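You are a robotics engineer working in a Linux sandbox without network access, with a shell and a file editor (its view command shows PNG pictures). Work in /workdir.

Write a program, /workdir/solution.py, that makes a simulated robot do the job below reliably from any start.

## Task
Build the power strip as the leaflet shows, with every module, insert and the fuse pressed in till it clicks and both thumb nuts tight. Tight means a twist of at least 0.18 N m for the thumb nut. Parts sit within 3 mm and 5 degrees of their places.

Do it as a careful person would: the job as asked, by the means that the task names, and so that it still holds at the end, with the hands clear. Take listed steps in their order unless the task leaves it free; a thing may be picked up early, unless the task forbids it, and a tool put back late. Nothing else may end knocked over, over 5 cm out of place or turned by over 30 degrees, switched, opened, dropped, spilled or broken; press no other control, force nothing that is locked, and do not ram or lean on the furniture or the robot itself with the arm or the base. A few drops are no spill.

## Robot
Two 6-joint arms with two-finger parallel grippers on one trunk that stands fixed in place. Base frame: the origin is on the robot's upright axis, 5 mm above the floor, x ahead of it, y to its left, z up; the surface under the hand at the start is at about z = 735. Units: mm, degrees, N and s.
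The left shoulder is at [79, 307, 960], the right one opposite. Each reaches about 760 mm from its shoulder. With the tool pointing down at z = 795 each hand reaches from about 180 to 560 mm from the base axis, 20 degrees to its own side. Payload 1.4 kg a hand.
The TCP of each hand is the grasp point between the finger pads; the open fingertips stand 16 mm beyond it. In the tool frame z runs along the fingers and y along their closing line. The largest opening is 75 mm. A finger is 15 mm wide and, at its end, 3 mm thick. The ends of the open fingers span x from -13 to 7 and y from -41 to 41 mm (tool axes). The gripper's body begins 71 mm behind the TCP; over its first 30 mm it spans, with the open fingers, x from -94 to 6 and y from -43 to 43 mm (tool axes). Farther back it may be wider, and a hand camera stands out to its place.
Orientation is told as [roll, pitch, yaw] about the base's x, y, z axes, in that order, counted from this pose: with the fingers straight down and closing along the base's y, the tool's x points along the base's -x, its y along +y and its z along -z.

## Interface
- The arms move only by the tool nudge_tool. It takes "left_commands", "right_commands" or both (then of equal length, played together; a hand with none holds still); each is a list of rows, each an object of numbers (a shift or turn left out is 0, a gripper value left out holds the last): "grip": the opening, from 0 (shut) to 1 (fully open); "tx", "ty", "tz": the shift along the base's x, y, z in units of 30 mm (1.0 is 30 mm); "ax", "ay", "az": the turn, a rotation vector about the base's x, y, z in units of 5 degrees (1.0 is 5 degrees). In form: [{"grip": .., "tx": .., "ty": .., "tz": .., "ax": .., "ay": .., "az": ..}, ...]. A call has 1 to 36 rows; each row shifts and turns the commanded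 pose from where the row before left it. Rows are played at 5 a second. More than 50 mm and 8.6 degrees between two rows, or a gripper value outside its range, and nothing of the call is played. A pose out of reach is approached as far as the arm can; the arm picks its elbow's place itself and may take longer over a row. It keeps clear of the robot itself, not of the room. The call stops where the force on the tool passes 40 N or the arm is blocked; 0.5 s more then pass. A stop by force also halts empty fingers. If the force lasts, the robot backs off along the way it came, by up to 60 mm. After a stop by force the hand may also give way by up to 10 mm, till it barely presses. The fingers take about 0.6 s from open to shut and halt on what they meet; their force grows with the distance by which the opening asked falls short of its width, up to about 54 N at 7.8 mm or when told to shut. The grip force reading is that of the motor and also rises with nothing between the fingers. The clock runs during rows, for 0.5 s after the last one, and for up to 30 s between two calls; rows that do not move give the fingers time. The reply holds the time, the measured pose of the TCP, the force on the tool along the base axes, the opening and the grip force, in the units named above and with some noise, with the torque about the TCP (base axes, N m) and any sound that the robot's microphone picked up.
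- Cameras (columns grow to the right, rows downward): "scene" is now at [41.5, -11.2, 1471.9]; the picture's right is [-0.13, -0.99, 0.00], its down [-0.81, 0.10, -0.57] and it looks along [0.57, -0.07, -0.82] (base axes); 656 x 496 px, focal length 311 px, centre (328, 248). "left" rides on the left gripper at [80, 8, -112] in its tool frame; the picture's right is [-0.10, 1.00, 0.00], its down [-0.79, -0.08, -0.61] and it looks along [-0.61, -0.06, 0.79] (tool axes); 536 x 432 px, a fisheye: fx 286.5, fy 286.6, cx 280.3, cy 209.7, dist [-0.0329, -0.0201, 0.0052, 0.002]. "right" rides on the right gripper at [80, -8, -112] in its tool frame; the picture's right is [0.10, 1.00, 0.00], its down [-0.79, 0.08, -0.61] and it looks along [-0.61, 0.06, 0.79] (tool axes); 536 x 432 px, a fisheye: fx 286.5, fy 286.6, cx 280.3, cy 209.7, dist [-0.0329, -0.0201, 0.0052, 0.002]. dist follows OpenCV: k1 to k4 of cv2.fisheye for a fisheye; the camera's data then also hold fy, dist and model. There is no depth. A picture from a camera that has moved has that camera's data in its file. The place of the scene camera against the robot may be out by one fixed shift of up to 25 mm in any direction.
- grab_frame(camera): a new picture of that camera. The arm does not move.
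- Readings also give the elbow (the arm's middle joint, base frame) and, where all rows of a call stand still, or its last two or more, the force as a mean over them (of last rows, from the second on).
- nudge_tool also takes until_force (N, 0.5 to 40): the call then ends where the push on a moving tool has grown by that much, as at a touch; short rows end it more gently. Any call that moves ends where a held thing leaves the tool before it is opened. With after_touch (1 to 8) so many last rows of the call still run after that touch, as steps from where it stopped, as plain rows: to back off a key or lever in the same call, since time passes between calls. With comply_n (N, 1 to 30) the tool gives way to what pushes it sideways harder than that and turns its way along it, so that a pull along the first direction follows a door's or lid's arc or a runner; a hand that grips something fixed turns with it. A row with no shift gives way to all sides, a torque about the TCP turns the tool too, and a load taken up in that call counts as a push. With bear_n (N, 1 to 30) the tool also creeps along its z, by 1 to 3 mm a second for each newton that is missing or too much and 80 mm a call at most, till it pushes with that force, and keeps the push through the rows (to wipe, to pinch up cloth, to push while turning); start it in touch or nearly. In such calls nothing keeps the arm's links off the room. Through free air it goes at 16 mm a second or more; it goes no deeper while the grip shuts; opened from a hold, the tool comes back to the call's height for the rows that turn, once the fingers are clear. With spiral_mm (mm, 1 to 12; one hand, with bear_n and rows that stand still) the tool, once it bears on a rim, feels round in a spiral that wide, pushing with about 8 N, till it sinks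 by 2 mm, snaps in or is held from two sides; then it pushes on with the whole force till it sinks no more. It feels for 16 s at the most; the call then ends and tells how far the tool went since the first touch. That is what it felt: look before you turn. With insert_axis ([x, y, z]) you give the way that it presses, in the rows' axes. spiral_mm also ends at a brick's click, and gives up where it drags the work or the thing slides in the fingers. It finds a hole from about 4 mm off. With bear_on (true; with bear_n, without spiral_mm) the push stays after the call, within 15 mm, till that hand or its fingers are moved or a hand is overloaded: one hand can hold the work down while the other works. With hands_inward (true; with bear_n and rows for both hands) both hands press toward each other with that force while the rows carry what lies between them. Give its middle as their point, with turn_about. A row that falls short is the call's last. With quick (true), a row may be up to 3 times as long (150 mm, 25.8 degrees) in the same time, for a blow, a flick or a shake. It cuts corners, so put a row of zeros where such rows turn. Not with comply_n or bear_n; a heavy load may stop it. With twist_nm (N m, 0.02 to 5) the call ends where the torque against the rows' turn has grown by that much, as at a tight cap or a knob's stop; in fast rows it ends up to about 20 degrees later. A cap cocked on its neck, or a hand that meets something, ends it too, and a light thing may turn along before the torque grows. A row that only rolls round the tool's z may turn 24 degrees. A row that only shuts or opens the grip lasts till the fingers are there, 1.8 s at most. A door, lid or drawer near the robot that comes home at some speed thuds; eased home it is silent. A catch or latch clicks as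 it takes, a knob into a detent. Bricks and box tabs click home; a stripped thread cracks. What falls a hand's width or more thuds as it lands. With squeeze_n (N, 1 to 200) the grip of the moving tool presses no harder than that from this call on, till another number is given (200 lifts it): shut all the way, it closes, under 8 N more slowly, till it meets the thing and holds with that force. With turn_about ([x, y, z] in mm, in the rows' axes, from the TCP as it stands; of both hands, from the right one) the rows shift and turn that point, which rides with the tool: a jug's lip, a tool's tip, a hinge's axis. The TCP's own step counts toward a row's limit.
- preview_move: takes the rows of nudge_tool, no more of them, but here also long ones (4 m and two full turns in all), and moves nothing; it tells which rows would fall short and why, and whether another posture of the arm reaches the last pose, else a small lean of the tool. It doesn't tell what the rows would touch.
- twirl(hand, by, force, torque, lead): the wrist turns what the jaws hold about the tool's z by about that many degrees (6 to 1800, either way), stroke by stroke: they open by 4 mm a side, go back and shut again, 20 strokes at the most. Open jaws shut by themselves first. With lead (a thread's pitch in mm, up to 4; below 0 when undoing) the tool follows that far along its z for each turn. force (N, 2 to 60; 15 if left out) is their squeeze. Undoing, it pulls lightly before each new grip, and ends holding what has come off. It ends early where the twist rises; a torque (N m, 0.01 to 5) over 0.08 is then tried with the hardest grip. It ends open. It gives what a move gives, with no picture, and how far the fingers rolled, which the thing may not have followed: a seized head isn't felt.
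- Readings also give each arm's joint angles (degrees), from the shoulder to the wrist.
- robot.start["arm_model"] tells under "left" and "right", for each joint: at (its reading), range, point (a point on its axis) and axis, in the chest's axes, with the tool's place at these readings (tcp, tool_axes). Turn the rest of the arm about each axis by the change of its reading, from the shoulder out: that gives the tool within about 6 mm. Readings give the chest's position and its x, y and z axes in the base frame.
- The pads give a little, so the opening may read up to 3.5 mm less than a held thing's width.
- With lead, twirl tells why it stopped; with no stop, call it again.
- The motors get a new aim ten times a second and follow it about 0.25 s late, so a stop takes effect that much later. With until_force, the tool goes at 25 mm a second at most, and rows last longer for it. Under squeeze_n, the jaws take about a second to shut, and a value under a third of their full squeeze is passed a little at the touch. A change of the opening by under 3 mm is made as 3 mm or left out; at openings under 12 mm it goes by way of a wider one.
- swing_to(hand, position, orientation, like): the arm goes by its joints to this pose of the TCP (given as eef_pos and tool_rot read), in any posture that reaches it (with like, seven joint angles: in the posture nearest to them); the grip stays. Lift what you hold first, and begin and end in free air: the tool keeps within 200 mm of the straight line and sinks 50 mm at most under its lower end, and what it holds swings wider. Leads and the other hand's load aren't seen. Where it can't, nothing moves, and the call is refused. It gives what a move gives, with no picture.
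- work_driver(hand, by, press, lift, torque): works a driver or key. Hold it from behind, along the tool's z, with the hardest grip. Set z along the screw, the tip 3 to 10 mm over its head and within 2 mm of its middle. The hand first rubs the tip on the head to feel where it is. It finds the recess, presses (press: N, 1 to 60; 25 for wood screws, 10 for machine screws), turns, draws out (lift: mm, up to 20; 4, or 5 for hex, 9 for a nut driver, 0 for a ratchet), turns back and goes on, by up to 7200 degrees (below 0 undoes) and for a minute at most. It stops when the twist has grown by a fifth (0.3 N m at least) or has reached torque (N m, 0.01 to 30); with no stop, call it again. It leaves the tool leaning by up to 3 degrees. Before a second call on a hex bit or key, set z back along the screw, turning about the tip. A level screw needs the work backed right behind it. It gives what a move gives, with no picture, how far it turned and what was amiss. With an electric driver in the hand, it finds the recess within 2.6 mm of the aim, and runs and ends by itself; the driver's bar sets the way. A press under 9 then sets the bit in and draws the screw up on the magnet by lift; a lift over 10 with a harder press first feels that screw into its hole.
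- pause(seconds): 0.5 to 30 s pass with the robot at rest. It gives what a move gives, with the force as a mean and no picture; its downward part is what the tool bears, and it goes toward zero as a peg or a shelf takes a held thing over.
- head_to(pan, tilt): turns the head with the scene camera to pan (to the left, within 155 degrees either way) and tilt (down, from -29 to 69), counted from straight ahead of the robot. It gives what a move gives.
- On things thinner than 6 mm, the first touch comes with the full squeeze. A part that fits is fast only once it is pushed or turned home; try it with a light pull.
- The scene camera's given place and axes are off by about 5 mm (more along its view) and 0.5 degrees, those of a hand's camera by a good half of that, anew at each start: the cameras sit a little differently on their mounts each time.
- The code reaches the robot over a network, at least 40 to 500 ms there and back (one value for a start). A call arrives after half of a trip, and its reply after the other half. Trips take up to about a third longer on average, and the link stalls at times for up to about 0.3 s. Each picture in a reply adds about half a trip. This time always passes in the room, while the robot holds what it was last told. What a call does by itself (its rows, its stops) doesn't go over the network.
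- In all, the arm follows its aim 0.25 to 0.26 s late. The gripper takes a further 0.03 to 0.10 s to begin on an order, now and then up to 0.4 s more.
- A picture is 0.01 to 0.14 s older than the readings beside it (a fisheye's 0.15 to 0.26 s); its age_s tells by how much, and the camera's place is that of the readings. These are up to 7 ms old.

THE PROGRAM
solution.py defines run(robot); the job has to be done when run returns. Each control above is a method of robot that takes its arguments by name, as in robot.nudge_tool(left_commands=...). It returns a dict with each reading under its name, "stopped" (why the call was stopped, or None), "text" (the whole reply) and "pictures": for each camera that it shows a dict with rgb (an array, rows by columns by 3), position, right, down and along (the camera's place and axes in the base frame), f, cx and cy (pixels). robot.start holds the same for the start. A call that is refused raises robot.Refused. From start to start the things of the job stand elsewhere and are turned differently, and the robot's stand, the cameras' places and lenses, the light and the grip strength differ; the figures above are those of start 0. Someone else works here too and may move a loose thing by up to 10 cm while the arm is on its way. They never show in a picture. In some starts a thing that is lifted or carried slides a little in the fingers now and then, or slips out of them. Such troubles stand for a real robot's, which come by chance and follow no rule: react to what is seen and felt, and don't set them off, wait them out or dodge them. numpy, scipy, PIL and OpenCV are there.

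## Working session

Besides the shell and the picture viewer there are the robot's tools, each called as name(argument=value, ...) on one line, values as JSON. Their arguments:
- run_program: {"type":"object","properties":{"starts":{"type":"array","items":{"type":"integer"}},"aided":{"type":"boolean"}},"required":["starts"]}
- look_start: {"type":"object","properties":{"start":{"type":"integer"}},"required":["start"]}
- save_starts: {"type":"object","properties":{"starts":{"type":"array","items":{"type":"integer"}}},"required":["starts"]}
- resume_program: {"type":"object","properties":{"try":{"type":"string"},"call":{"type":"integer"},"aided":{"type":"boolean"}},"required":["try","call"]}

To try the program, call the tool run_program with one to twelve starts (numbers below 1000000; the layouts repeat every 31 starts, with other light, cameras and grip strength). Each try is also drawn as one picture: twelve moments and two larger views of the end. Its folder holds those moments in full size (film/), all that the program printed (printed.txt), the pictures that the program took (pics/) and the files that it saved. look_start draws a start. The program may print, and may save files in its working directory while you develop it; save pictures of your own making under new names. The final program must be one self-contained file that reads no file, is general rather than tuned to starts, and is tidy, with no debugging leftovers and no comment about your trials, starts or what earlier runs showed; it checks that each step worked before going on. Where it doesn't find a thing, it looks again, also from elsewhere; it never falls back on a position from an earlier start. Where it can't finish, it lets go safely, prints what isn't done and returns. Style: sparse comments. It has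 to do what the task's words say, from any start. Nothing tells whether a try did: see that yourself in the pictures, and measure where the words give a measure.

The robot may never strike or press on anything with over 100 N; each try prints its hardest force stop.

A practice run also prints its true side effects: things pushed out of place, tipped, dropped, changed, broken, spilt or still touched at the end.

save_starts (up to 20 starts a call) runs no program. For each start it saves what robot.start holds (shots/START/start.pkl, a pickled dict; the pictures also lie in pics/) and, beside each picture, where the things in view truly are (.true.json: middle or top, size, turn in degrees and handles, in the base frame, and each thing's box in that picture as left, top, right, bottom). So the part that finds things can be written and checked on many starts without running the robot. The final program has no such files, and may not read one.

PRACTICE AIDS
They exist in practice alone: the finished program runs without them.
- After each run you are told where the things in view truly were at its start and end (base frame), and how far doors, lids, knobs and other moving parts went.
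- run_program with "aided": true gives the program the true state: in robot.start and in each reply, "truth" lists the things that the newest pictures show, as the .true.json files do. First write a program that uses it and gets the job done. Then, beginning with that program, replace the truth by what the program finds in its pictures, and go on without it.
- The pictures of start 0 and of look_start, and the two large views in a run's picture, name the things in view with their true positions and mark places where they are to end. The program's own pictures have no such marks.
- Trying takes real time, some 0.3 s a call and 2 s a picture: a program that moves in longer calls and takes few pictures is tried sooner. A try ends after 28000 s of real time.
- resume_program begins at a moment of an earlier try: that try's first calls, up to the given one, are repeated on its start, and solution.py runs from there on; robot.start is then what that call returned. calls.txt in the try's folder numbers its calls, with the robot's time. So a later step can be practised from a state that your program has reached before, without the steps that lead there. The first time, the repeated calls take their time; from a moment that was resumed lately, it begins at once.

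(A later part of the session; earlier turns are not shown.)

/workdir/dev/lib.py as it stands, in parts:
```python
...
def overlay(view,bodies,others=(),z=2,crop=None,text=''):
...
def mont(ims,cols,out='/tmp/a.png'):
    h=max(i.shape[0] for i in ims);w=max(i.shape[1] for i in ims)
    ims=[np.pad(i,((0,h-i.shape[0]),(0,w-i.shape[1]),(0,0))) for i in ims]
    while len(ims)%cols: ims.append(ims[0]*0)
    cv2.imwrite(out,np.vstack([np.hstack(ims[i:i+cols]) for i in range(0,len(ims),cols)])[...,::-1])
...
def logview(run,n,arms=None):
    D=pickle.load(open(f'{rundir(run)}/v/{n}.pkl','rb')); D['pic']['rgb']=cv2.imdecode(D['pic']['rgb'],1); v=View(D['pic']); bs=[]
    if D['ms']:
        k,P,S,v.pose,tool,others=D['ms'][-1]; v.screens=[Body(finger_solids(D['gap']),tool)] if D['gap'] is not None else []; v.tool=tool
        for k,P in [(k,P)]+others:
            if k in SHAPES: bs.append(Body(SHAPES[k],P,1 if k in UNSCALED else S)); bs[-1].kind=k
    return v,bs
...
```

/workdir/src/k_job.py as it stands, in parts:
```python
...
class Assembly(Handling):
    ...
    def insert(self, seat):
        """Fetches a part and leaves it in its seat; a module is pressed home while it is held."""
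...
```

```bash
cd /workdir && export OMP_NUM_THREADS=1 && cat > dev/ov.py <<'E'
# ov.py RUN_S z x0,y0,x1,y1|- call[r] ... 
import sys; sys.path.insert(0,'/workdir/dev')
from lib import *
ims=[]; z=float(sys.argv[2]); c=None if sys.argv[3]=='-' else tuple(map(int,sys.argv[3].split(',')))
for n in sys.argv[4:]:
    r=sys.argv[1]
    if '/' in n: r,n=n.split('/')
    v,bs=logview(r,int(n.rstrip('r'))); ims.append(overlay(v,[] if n[-1]=='r' else bs,z=z,crop=c,text=n))
mont(ims,max(1,min(len(ims),1650//ims[0].shape[1])))
E
python3 dev/ov.py 39_35 2 130,0,430,330 1339 1339r; grep "see 1339\|see 1335\|see 1374" runs/039_start35/log.txt
```

```text
     see 1335 channel 0.90 727 [-2.4 -0.2 -1.7] 
     see 1335 cover 0.93 333 [-0.2 0.2 -0.1] 
     see 1339 channel 0.90 802 [-2.5 0.9 1.2] 
     see 1339 cover 0.95 349 [-0.1 0.0 -0.0] 
```

View /tmp/a.png

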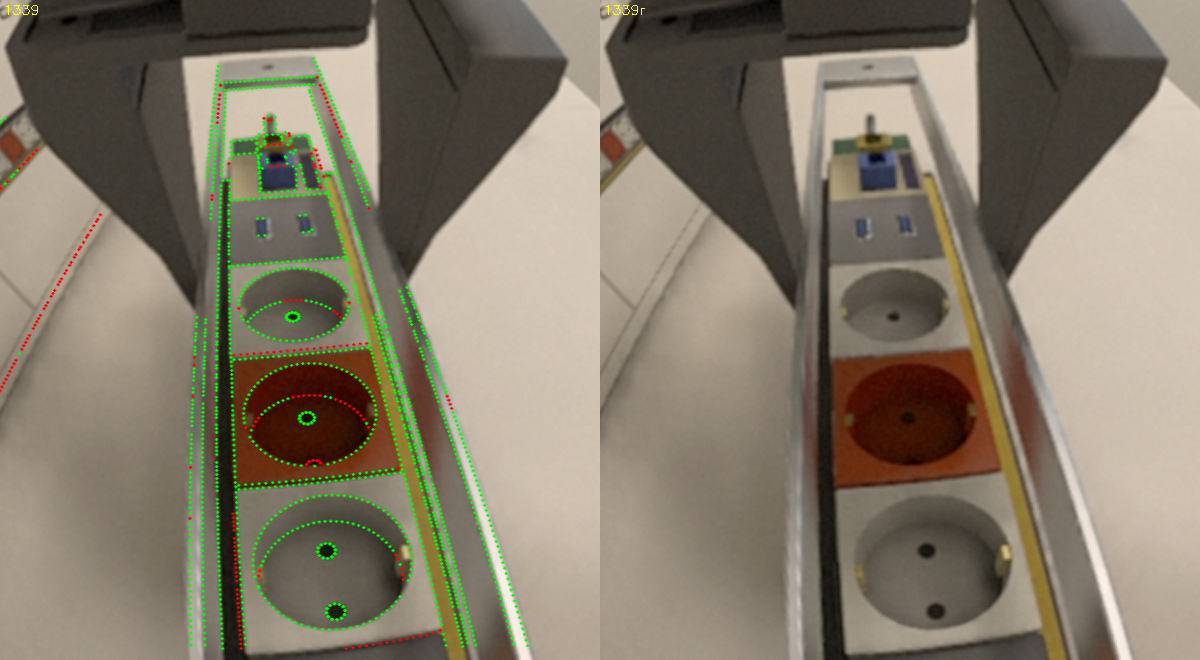

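```bash
cd /workdir && export OMP_NUM_THREADS=1
grep -h "^survey" -A3 runs/039_*/log.txt | grep -v "see\|take" | cut -c1-150; echo; grep -h " charger" runs/039_start34/ident.txt | awk '$1>529 && $4>0.7' | cut -c1-100 | head -12; echo; grep -h "^[0-9]* charger.*charger module', [0-9]\{1,2\})" runs/039_start32/ident.txt | awk '$4>0.6' | grep rest0 | cut -c1-100 | head; echo;  grep -h "^[0-9]* fuse module.*'fuse module', [0-9]\{1,2\})" runs/039_start37/ident.txt | grep rest0| cut -c1-100 | head -6
```

```text
survey table 733.4 scale 1021.7 missing []
== CHECKPOINT 75 survey 154s cpu 34
--
survey table 732.0 scale 959.7 missing [charger]
  ?? cover [365.9 140.2 732.0] strip cover [-5.9 33.8 0.1] 0
== CHECKPOINT 122 survey 267s cpu 63
--
survey table 745.6 scale 1045.0 missing []
== CHECKPOINT 110 survey 246s cpu 56
--
survey table 740.6 scale 938.5 missing []
  ?? fuse module [806.1 -256.9 740.6] fuse module [-12.1 3.9 -0.5] 0
== CHECKPOINT 61 survey 154s cpu 36
   61 fingertips (0) right -64.0
--
survey table 734.8 scale 946.9 missing [fuse module]
  ?? charger [238.1 -35.7 734.8] fuse module [-0.1 -1.3 -1.0] 0
== CHECKPOINT 119 survey 270s cpu 71
--
survey table 743.6 scale 925.3 missing []
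== CHECKPOINT 98 survey 221s cpu 56

541 charger 0.14 0.72 0.06 n97 rest90 [422.5 411.6 767.9] ('charger module', 57)
541 charger 0.14 0.76 0.05 n90 rest90 [422.3 411.1 766.9] ('charger module', 57)
541 charger 0.14 0.73 0.06 n96 rest90 [422.5 411.6 768.0] ('charger module', 57)
541 charger 0.14 0.72 0.05 n88 rest90 [422.4 411.0 766.9] ('charger module', 57)
563 charger 0.22 0.84 0.60 n100 rest90 [423.0 413.3 768.0] ('charger module', 55)
563 charger 0.22 0.84 0.60 n105 rest90 [423.0 413.3 768.0] ('charger module', 55)
582 charger 0.10 0.85 0.19 n87 rest90 [397.2 330.1 767.9] ('end block', 107)
582 charger 0.10 0.74 0.18 n88 rest90 [397.8 330.6 766.8] ('end block', 107)
582 charger 0.10 0.87 0.19 n85 rest90 [397.2 330.1 767.9] ('end block', 107)
582 charger 0.10 0.73 0.18 n87 rest90 [397.8 330.6 766.8] ('end block', 107)
606 charger 0.11 0.71 0.65 n38 rest90 [398.4 330.3 767.7] ('end block', 107)
632 charger 0.24 0.85 0.97 n31 rest0 [398.3 335.3 762.0] ('charger module', 11)

70 charger 0.19 0.93 0.17 n81 rest0 [316.6 527.9 749.9] ('charger module', 2)
108 charger 0.16 0.90 0.08 n75 rest0 [317.8 529.8 749.2] ('charger module', 3)
118 charger 0.16 0.89 0.05 n83 rest0 [313.8 528.9 749.4] ('charger module', 5)
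994 charger 0.18 0.93 0.22 n81 rest0 [316.0 526.4 749.3] ('charger module', 2)
1033 charger 0.16 0.91 0.11 n95 rest0 [316.9 529.8 749.2] ('charger module', 3)
1040 charger 0.08 0.75 0.05 n101 rest0 [318.7 527.3 749.3] ('charger module', 1)
1044 charger 0.16 0.86 0.06 n79 rest0 [312.5 528.2 749.4] ('charger module', 6)
1071 charger 0.18 0.92 0.21 n81 rest0 [316.2 526.0 749.4] ('charger module', 2)
1110 charger 0.16 0.88 0.13 n83 rest0 [317.4 529.8 749.3] ('charger module', 3)
1117 charger 0.08 0.74 0.10 n116 rest0 [318.6 527.4 749.3] ('charger module', 1)

46 fuse module 0.21 0.90 0.69 n55 rest0 [238.3 -35.6 752.6] ('fuse module', 2)
84 fuse module 0.06 0.17 0.00 n24 rest0 [213.3 -28.5 751.2] ('fuse module', 26)
92 fuse module 0.06 0.88 0.65 n34 rest0 [189.2 -77.9 751.6] ('fuse module', 64)
151 fuse module 0.05 0.31 0.00 n49 rest0 [186.1 -49.6 751.7] ('fuse module', 53)
159 fuse module 0.06 0.85 0.65 n34 rest0 [189.4 -78.4 751.8] ('fuse module', 64)
240 fuse module 0.07 0.88 0.64 n36 rest0 [189.4 -78.4 752.2] ('fuse module', 64)
```

```bash
cd /workdir && wc -l src/*.py && cat src/k_job.py
```

```text
    86 src/a_geom.py
   142 src/b_shapes.py
    97 src/c_parts.py
   233 src/d_vision.py
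   139 src/e_arm.py
   231 src/f_belief.py
   157 src/g_find.py
   184 src/h_plan.py
   139 src/i_rig.py
   164 src/j_scout.py
   400 src/k_job.py
  1972 total
# ---------------------------------------------------------------- handling

ROUGH, FINE = np.array([1.2, 1.2, 1.3, 2, 2, 2]), np.array([0.5, 0.5, 1.5, 1, 1, 0.8])


class Handling(Scout):
    """Takes parts up, puts them down and regrasps them."""

    def planner(self, part):
        return Planner(self.belief, self.arms, self.relief(part))

    def look(self, arm, *parts):
        """Takes a picture and learns from the channel and these parts; gives the fit of each."""
        view = self.picture(arm)
        return [self.belief.anchor(view, self.channel)] + [self.belief.verify(view, part) for part in parts]

    def rise(self, arm, height=HOVER, **options):
        self.glide(arm, raised(self.tool(arm), height), rest=4, **options)

    def take(self, part, move):
        arm, belief = move.arm, self.belief
        planned = belief.pose(part) @ move.grasp
        self.banned.append((arm, planned))
        self.travel(arm, raised(planned, HOVER), gap=move.width + SPARE, rest=4)
        self.confirm(self.picture(arm), part)
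        tool = belief.pose(part) @ move.grasp
        if np.abs(offset(planned, tool)).max() > 12:
            raise Trouble(f"the {part.kind} lies otherwise than planned")
        self.glide(arm, raised(tool, 20))
        self.settle(arm, tool, ROUGH, shift(0, 0, 12), 3)
        arm.play(gap=0, rest=4)
        if abs(arm.gap + 0.65 - move.width) > 2 + move.skew / 2:
            raise Trouble(f"the fingers missed the {part.kind}")
        tool, ideal = self.tool(arm), inv(move.grasp)
        error = offset(np.eye(4), inv(tool) @ belief.pose(part) @ move.grasp) * [1, 0, 1, 0, 1, 0]
        belief.put(part, arm, tool @ moved(np.eye(4), error) @ ideal, np.array([0.7, 0.3, 0.7, 0.6, 1.2, 0.6]) * (1 + move.skew / 3))
        self.rise(arm, HOVER + 15)

    def carry(self, part, pose, tolerances, back=UP):
        arm, tool = part.carrier, pose @ inv(part.local)
        self.glide(arm, shift(20 * back) @ tool)
        self.settle(arm, tool, tolerances, part.local, 2, back)

    def let_go(self, part, spare):
        arm = part.carrier
        arm.relax()
        self.belief.put(part, None, self.belief.pose(part), [1, 1, 1.5, 1.5, 1.5, 2])
        arm.play(gap=arm.gap + spare, rest=3)
        self.rise(arm)

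    def put_down(self, part, pose):
        arm = part.carrier
        self.travel(arm, raised(pose, HOVER) @ inv(part.local), rest=4)
        self.look(arm, part)
        self.carry(part, raised(pose, 5), ROUGH * [3, 3, 2, 1, 1, 1])
        self.glide(arm, raised(pose, -2) @ inv(part.local), 2)
        self.let_go(part, SPARE)
        self.belief.put(part, None, shift(*self.belief.pose(part)[:2, 3] - pose[:2, 3], 0) @ pose, LYING)
        self.confirm(self.picture(arm), part)

    def fetch(self, kind, goals, force):
        """Gets a part of this kind into a hand, held so that it can go to a goal; gives the part and that goal."""
        for _ in range(8):
            loose = [part for part in self.known(kind) if not part.carrier] or [self.seek(kind, [])]
            self.inspect(loose[0])
            plans = [(self.planner(part).first_move(part, goals, force, self.banned), part) for part in loose]
            move, part = min(plans, key=lambda plan: plan[0].cost)
            doubtful = self.clutter(self.belief.pose(part)[:3, 3], extent(kind).max() / 2 + 28)
            if move.cost < np.inf:
                self.take(part, move)
                if move.final:
                    return part, move.target
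                self.put_down(part, move.target)
            elif doubtful.any():    # that may well be the part itself or its shadow
                self.ground[doubtful] = Relief.VOID
            else:
                self.draw_near(part)
        raise Trouble(f"the {kind} can't be turned the right way")

    def fingertips(self, part, point, force):
        """The best arm and tool pose for setting shut fingertips on a point of a part."""
        leans = [turn(1, tilt) @ DOWN @ turn(2, roll) for tilt in range(0, 76, 8) for roll in (0, 90, 180, 270)]
        tools = (shift(point) @ YAWS[:, None] @ leans).reshape(-1, 4, 4)
        lowest = np.clip(-40 * tools[:, 2, :2], [-6, -2.5], [7, 2.5])
        tools, planner = tools @ shift(-np.c_[lowest, np.full(len(tools), 16)]), self.planner(part)
        costs = np.array([planner.effort(arm, tools, -SPARE, force) for arm in self.arms]) + 4 * (1 + tools[:, 2, 2])
        if costs.min() == np.inf:
            raise Trouble(f"no hand can reach the {part.kind}")
        return self.arms[costs.min(1).argmin()], tools[costs.min(0).argmin()]

    def draw_near(self, part):
        """Slides a part that can't be grasped into easier reach, with shut fingertips on its top."""
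        belief = self.belief
        middle = middle_of(part.kind, belief.scale, belief.pose(part))
        arm, tool = self.fingertips(part, middle + (middle[2] - belief.table) * UP, 0)
        hold = inv(belief.pose(part)) @ tool
        self.travel(arm, raised(tool, HOVER), gap=30, rest=4)
        self.confirm(self.picture(arm), part)
        tool, relief = belief.pose(part) @ hold, self.relief(part)
        inward = unit(([300, 200 * arm.side, 0] - middle) * [1, 1, 0])
        ways = [np.outer(np.arange(0, 71, 10), turn(2, veer)[:3, :3] @ inward) for veer in (0, -25, 25, -50, 50)]
        way = max(ways, key=lambda way: min(relief.room[relief.cell(middle + way[2:])].min(), 40))
        self.glide(arm, raised(tool, 4), gap=0)
        self.settle(arm, raised(tool, 4), 2 * ROUGH, shift(0, 0, 16), 2)
        self.lose(part)
        self.traces[part.kind] += way[-2]
        for step in way:
            self.bear(arm, shift(step) @ tool, 16 * UP, -3 * UP)
        arm.relax()
        self.rise(arm)

    def recover(self):
        """Gets the hands empty and clear after a trouble."""
        for arm in set(self.arms) - self.parked:
            part = self.load(arm)
            if part and arm.gap < 4:
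                self.lose(part)
            arm.relax()
            arm.play(gap=0 if self.load(arm) or arm.gap < 4 else arm.gap + 6, rest=3, squeeze_n=200)
            self.rise(arm)
        self.check_channel()
        for part in filter(None, map(self.load, self.arms)):
            planner, arm = self.planner(part), part.carrier
            rest = resting(part.kind, self.belief.scale, self.belief.pose(part), 0)
            stages, costs = planner.stages(part.kind, [shift(*-rest[:2, 3], 0) @ rest])
            costs = np.minimum(costs, 20) + np.minimum(planner.effort(arm, stages @ inv(part.local), arm.gap), 30)
            self.put_down(part, stages[costs.argmin()])


# ---------------------------------------------------------------- the job

SEATED = np.array([0.5, 0.4, 1.2, 0.4, 0.4, 0.4])   # how far a part may be off in its seat
NUT_TWIST = 0.3     # N m, well over what counts as tight, as the reading is rough


@dataclass(eq=False)
class Seat:
    """A part's place on the channel. The other heights count from there."""
    kind: str
    x: float
    z: float
    rim: float          # where the part first meets a rim
    inside: float       # where it has surely entered
    drops: tuple        # where the fingers may leave it
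    push: float         # the force with which it is put in
    slant: float = 0.0  # it comes in at this slant along the channel, to keep off its neighbour
    part: Part = None
    done: bool = False
    twists: tuple = ()  # what the twist read while a nut ran freely
    turns: float = 0.0
    snug: bool = False


def leaflet_steps():
    return ([Seat(kind, (bay - 2.5) * BAY, FLOOR, WALL_TOP - FLOOR, 6, (0,), 10, 0.27 * (bay > 0)) for bay, kind in enumerate(MODULES)]
            + [Seat("end block", side * STUD_X, FLOOR, STUD_TOP - FLOOR, 3, (0, 24), 3) for side in (-1, 1)]
            + [Seat("fuse", -2.5 * BAY, FLOOR + 16, 20, 15, (9,), 5)]
            + [Seat(kind, 2.5 * BAY + side * POCKET_X, FLOOR + 20, 16, 11, (6,), 5)
               for kind, side in (("blue insert", -1), ("yellow insert", 1))]
            + [Seat("cover", 0, 20.5, 22.6, 8, (0,), 5)]
            + [Seat("nut", side * STUD_X, 41.2, 14, 10, (6,), 4) for side in (-1, 1)])


class Assembly(Handling):
    """Carries out the leaflet's steps."""

    def __init__(self, robot):
        super().__init__(robot)
        self.seats = leaflet_steps()

    def build(self):
        self.survey()
        for seat in self.seats:
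            self.persist(self.install, seat)
        self.persist(self.tighten, self.seats[-2])   # drawing down the second nut can ease the first

    def persist(self, step, seat, attempts=8):
        self.banned, seat.done = [], False
        for left in reversed(range(attempts)):
            try:
                if left < attempts - 1:
                    self.recover()
                step(seat)
                seat.done = True
                return
            except Trouble as trouble:
                print(f"{seat.kind}: {trouble}")
                if not left:
                    raise

    def install(self, seat):
        if seat.part is None:
            self.insert(seat)
        if seat.kind == "nut":
            self.tighten(seat)
        elif self.hosts(seat):
            self.poke(seat)

    def hosts(self, seat):
        """The seats of the module that a fuse or an insert goes into: one or none."""
        return [other for other in self.seats[:6] if other.z < seat.z and abs(other.x - seat.x) < BAY / 3]

    def home(self, seat, like=None):
        """The pose of a part that is home in its seat, turned the way that is most like another pose."""
        base, place = self.channel, np.array([seat.x, 0, seat.z])
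        for host in self.hosts(seat):
            base, place = host.part, place - [host.x, 0, host.z]
        poses = self.belief.pose(base) @ shift(place * self.belief.scale) @ twins(seat.kind)
        return poses[0 if like is None else (poses[:, :3, 0] @ like[:3, 0]).argmax()]

    def height(self, part, goal):
        return self.belief.pose(part)[2, 3] - goal[2, 3]

    def sideways(self, seat):
        return self.belief.pose(self.channel)[:3, 0] * seat.slant

    def over(self, seat, goal, height):
        """The pose of a part that is so high on its way in."""
        return shift(self.sideways(seat) * max(height - seat.rim, 0)) @ raised(goal, height)

    def lower(self, seat, part, goal, depth):
        """Goes down, from the rim on in short steps, till the held part is stopped or is less than so high."""
        heights = np.arange(seat.rim * self.belief.scale + 17, depth - 11, -4)
        aims = self.run_up(part.carrier, [self.over(seat, goal, height) @ inv(part.local) for height in heights])
        for leg, height in zip(np.split(aims, range(10, len(aims), 2)), heights[6::2]):
            part.carrier.play(leg)
            if not depth < self.height(part, goal) < height + 4:
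                break

    def press(self, part, goal, force):
        tool = raised(goal, self.height(part, goal)) @ inv(part.local)
        self.bear(part.carrier, tool, part.local[:3, 3], -force * UP)

    def press_home(self, part, goal, first):
        """Presses harder and harder till there is a click."""
        for force in np.arange(first, MOST_FORCE + 1, 3):
            if self.clicked() or part.carrier.force > MOST_FORCE - 4:
                break
            self.press(part, goal, force)
        part.carrier.relax()

    def aim_at(self, seat, arm, *parts):
        """Looks at a seat from where the hand is, and at these parts."""
        fits = self.look(arm, *(host.part for host in self.hosts(seat)), *parts)
        if not fits[0].good:
            raise Trouble("the channel isn't where it should be")
        return fits[-1].good

    def insert(self, seat):
        """Fetches a part and leaves it in its seat; a module is pressed home while it is held."""
        scale, module = self.belief.scale, seat in self.seats[:6]
        goals = [(raised(self.home(seat), drop * scale), 4 * rank) for rank, drop in enumerate(seat.drops)]
        part, target = self.fetch(seat.kind, goals, MOST_FORCE - 8 if module else seat.push)
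        arm, rim, drop = part.carrier, seat.rim * scale, target[2, 3] - self.home(seat)[2, 3]
        self.travel(arm, self.over(seat, self.home(seat, target), rim + 50) @ inv(part.local), rest=4)
        self.aim_at(seat, arm, part)
        for each in self.arms:
            each.clicked = False
        for spread in (0.6, -1.2, 2, -1.6):
            self.carry(part, self.over(seat, self.home(seat, target), rim + 22), FINE, UP + self.sideways(seat))
            self.aim_at(seat, arm, part)
            goal = self.home(seat, target)
            if self.enter(seat, part, goal, max(seat.inside * scale, drop + 3), spread):
                break
        else:
            raise Trouble(f"the {seat.kind} doesn't find its way in")
        for _ in range(2 * module):
            self.press_home(part, goal, 13)
        if self.height(part, goal) > drop + 4:
            self.press(part, goal, 3)
        self.let_go(part, 7)
        self.admit(seat, part, arm, seat.inside if seat.drops[0] else 2.5)

    def enter(self, seat, part, goal, inside, spread):
        """Pecks at spots so widely spread round the goal till the held part sinks to the height that counts as inside."""
        arm = part.carrier
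        for peck in range(6):
            spot = goal @ shift(turn(2, 137.5 * peck)[:3, 0] * spread * np.sqrt(peck / 5))
            self.lower(seat, part, spot, inside)
            height, before = self.height(part, goal), np.inf
            self.correct(arm, shift(offset(self.belief.pose(part), self.over(seat, spot, height))[:3]) @ self.tool(arm))
            while inside < height < before - 2.5 and not self.clicked():
                self.press(part, goal, seat.push * (0.7 + abs(spread) / 2))
                height, before = self.height(part, goal), height
            if height <= inside or self.clicked():
                return True
            arm.relax()
            self.glide(arm, self.over(seat, goal, max(height, seat.rim) + 10) @ inv(part.local))
        return False

    def admit(self, seat, part, arm, proud):
        """Looks whether a part stands in its seat, no more than so high. If so, it goes with the channel from now on."""
        belief, view = self.belief, self.picture(arm)
        belief.anchor(view, self.channel)
        goal, others = self.home(seat, belief.pose(part)), belief.bodies(part)
        heights = np.arange(0, max(self.height(part, goal), proud) + 7, 2.5)
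        fits = [refine(view, belief.body(part).at(raised(goal, height)), stiffness(SEATED), others, (3, 2)) for height in heights]
        height = heights[np.argmax([fit.merit for fit in fits])]
        belief.put(part, self.channel, raised(goal, height), SEATED)
        fit = belief.measure(view, part, 0.5)
        seat.part = part if self.clicked() or fit.good and self.height(part, goal) < proud else None
        if not seat.part:
            belief.put(part, None, belief.pose(part), [2, 2, 3, 3, 3, 3])
            raise Trouble(f"the {seat.kind} doesn't sit in its place")
        if self.clicked() and self.height(part, goal) > 2:
            belief.put(part, self.channel, goal, SEATED)

    def poke(self, seat):
        """Presses a fuse or an insert home with shut fingertips."""
        belief, part = self.belief, seat.part
        top = apply(self.home(seat), extent(seat.kind)[2] * belief.scale * UP)
        arm, tool = self.fingertips(part, top, MOST_FORCE - 8)
        tips = Part(seat.kind, inv(tool) @ self.home(seat), arm)
        self.travel(arm, raised(tool, HOVER), gap=30, rest=4)
        for _ in range(3):
            self.aim_at(seat, arm)
            self.admit(seat, part, arm, seat.rim)
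            arm.play(gap=0, rest=2)
            self.lower(seat, tips, self.home(seat), -5)
            self.press_home(tips, self.home(seat), 7)
            self.rise(arm, 15)
            self.rise(arm, HOVER - 15, gap=30)
            if self.clicked():
                break
        self.admit(seat, part, arm, 1.2)

    def stroke(self, seat):
        """The arm and the tool poses, from a nut's seat, of the best clockwise stroke that a hand can give it."""
        planner, width = self.planner(seat.part), extent("nut")[0] * self.belief.scale
        best = 0, None, ()
        for arm, tilt in itertools.product(self.arms, range(-56, 37, 8)):
            arc = shift(11 * UP) @ turn(2, np.arange(540, 0, -7.5)) @ turn(1, tilt) @ DOWN @ shift(0, 0, BITE - 16)
            worth = 1 / (3 + planner.effort(arm, self.home(seat) @ arc, width - 6))
            runs, count = ndimage.label(worth > 0.55 * worth.max())
            for run in range(1, count + 1):
                best = max(best, (worth[runs == run].sum(), arm, arc[runs == run]), key=lambda way: way[0])
        if len(best[2]) < 4:
            raise Trouble("no hand can turn the nut")
        return best[1:]

    def tighten(self, seat):
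        """Runs a nut down with a grip so light that it slips at the end, then twists it tight with a hard one."""
        belief, (arm, arc) = self.belief, self.stroke(seat)
        opening, turns = extent("nut")[0] * belief.scale + 11, (len(arc) - 1) * 7.5 / 360
        self.travel(arm, raised(self.home(seat) @ arc[0], HOVER), gap=opening, rest=4)
        self.aim_at(seat, arm)
        self.admit(seat, seat.part, arm, seat.rim - 2)
        self.glide(arm, raised(self.home(seat) @ arc[0], 20))
        for count in range(int(12 / turns)):
            tools = self.home(seat) @ arc
            self.settle(arm, tools[0], ROUGH * 1.5, shift(0, 0, 12), 2)
            path = np.array([belief.joints(arm, tool) for tool in tools])
            tight = self.wring(seat, arm, path) if seat.snug or seat.turns > 9 else self.spin(seat, arm, path)
            seat.turns += turns
            arm.relax()
            arm.play(gap=opening, rest=1, squeeze_n=200)
            if tight:
                self.rise(arm)
                return self.admit(seat, seat.part, arm, 3.5)
            arm.follow(path[norm(path - arm.q, axis=1).argmin()::-1], rest=1)
            if count % 3 == 2:
                belief.put(seat.part, self.channel, raised(self.home(seat), max(0, 6 - seat.turns)), SEATED)
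                self.aim_at(seat, arm)
        raise Trouble("the nut doesn't get tight")

    def spin(self, seat, arm, path):
        """Gives a nut a whole stroke with a light grip, and notes if it resists or slips. It isn't tight after that."""
        arm.play(gap=0, rest=1, squeeze_n=22)
        seat.snug = bool(seat.twists)
        with contextlib.suppress(Trouble):
            arm.follow(path + strain(arm.side, path, 12 * UP, -3 * UP) * (seat.turns < 1.2))
            seat.snug = len(seat.twists) > 2 and arm.twist > np.median(seat.twists) + 0.1
            seat.twists += (arm.twist,) * (len(seat.twists) < 7)
        return False

    def wring(self, seat, arm, path):
        """Turns a nut on in small steps with a hard grip; gives whether it has got tight."""
        arm.play(gap=0, rest=3)
        twists, lead = [np.median(seat.twists or 0.08)], drag(arm.side, path[0]) * np.sign(path[1] - path[0])
        for aim in np.linspace(path[:-1], path[1:], 3, axis=1)[:, 1:].reshape(-1, 6):
            arm.play([aim + lead], rest=1)
            twists.append(arm.twist)
            seat.snug = np.mean(twists[-2:]) > twists[0] + NUT_TWIST
            if seat.snug:
                break
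        return seat.snug


def run(robot):
    job = Assembly(robot)
    try:
        job.build()
    except Trouble as trouble:
        print(f"Giving up: {trouble}")
        with contextlib.suppress(Trouble):
            job.recover()
    for arm in job.arms:
        job.park(arm)
    undone = [seat.kind for seat in job.seats if not seat.done]
    print("Not done: " + ", ".join(undone) if undone else "The power strip is built.")
```

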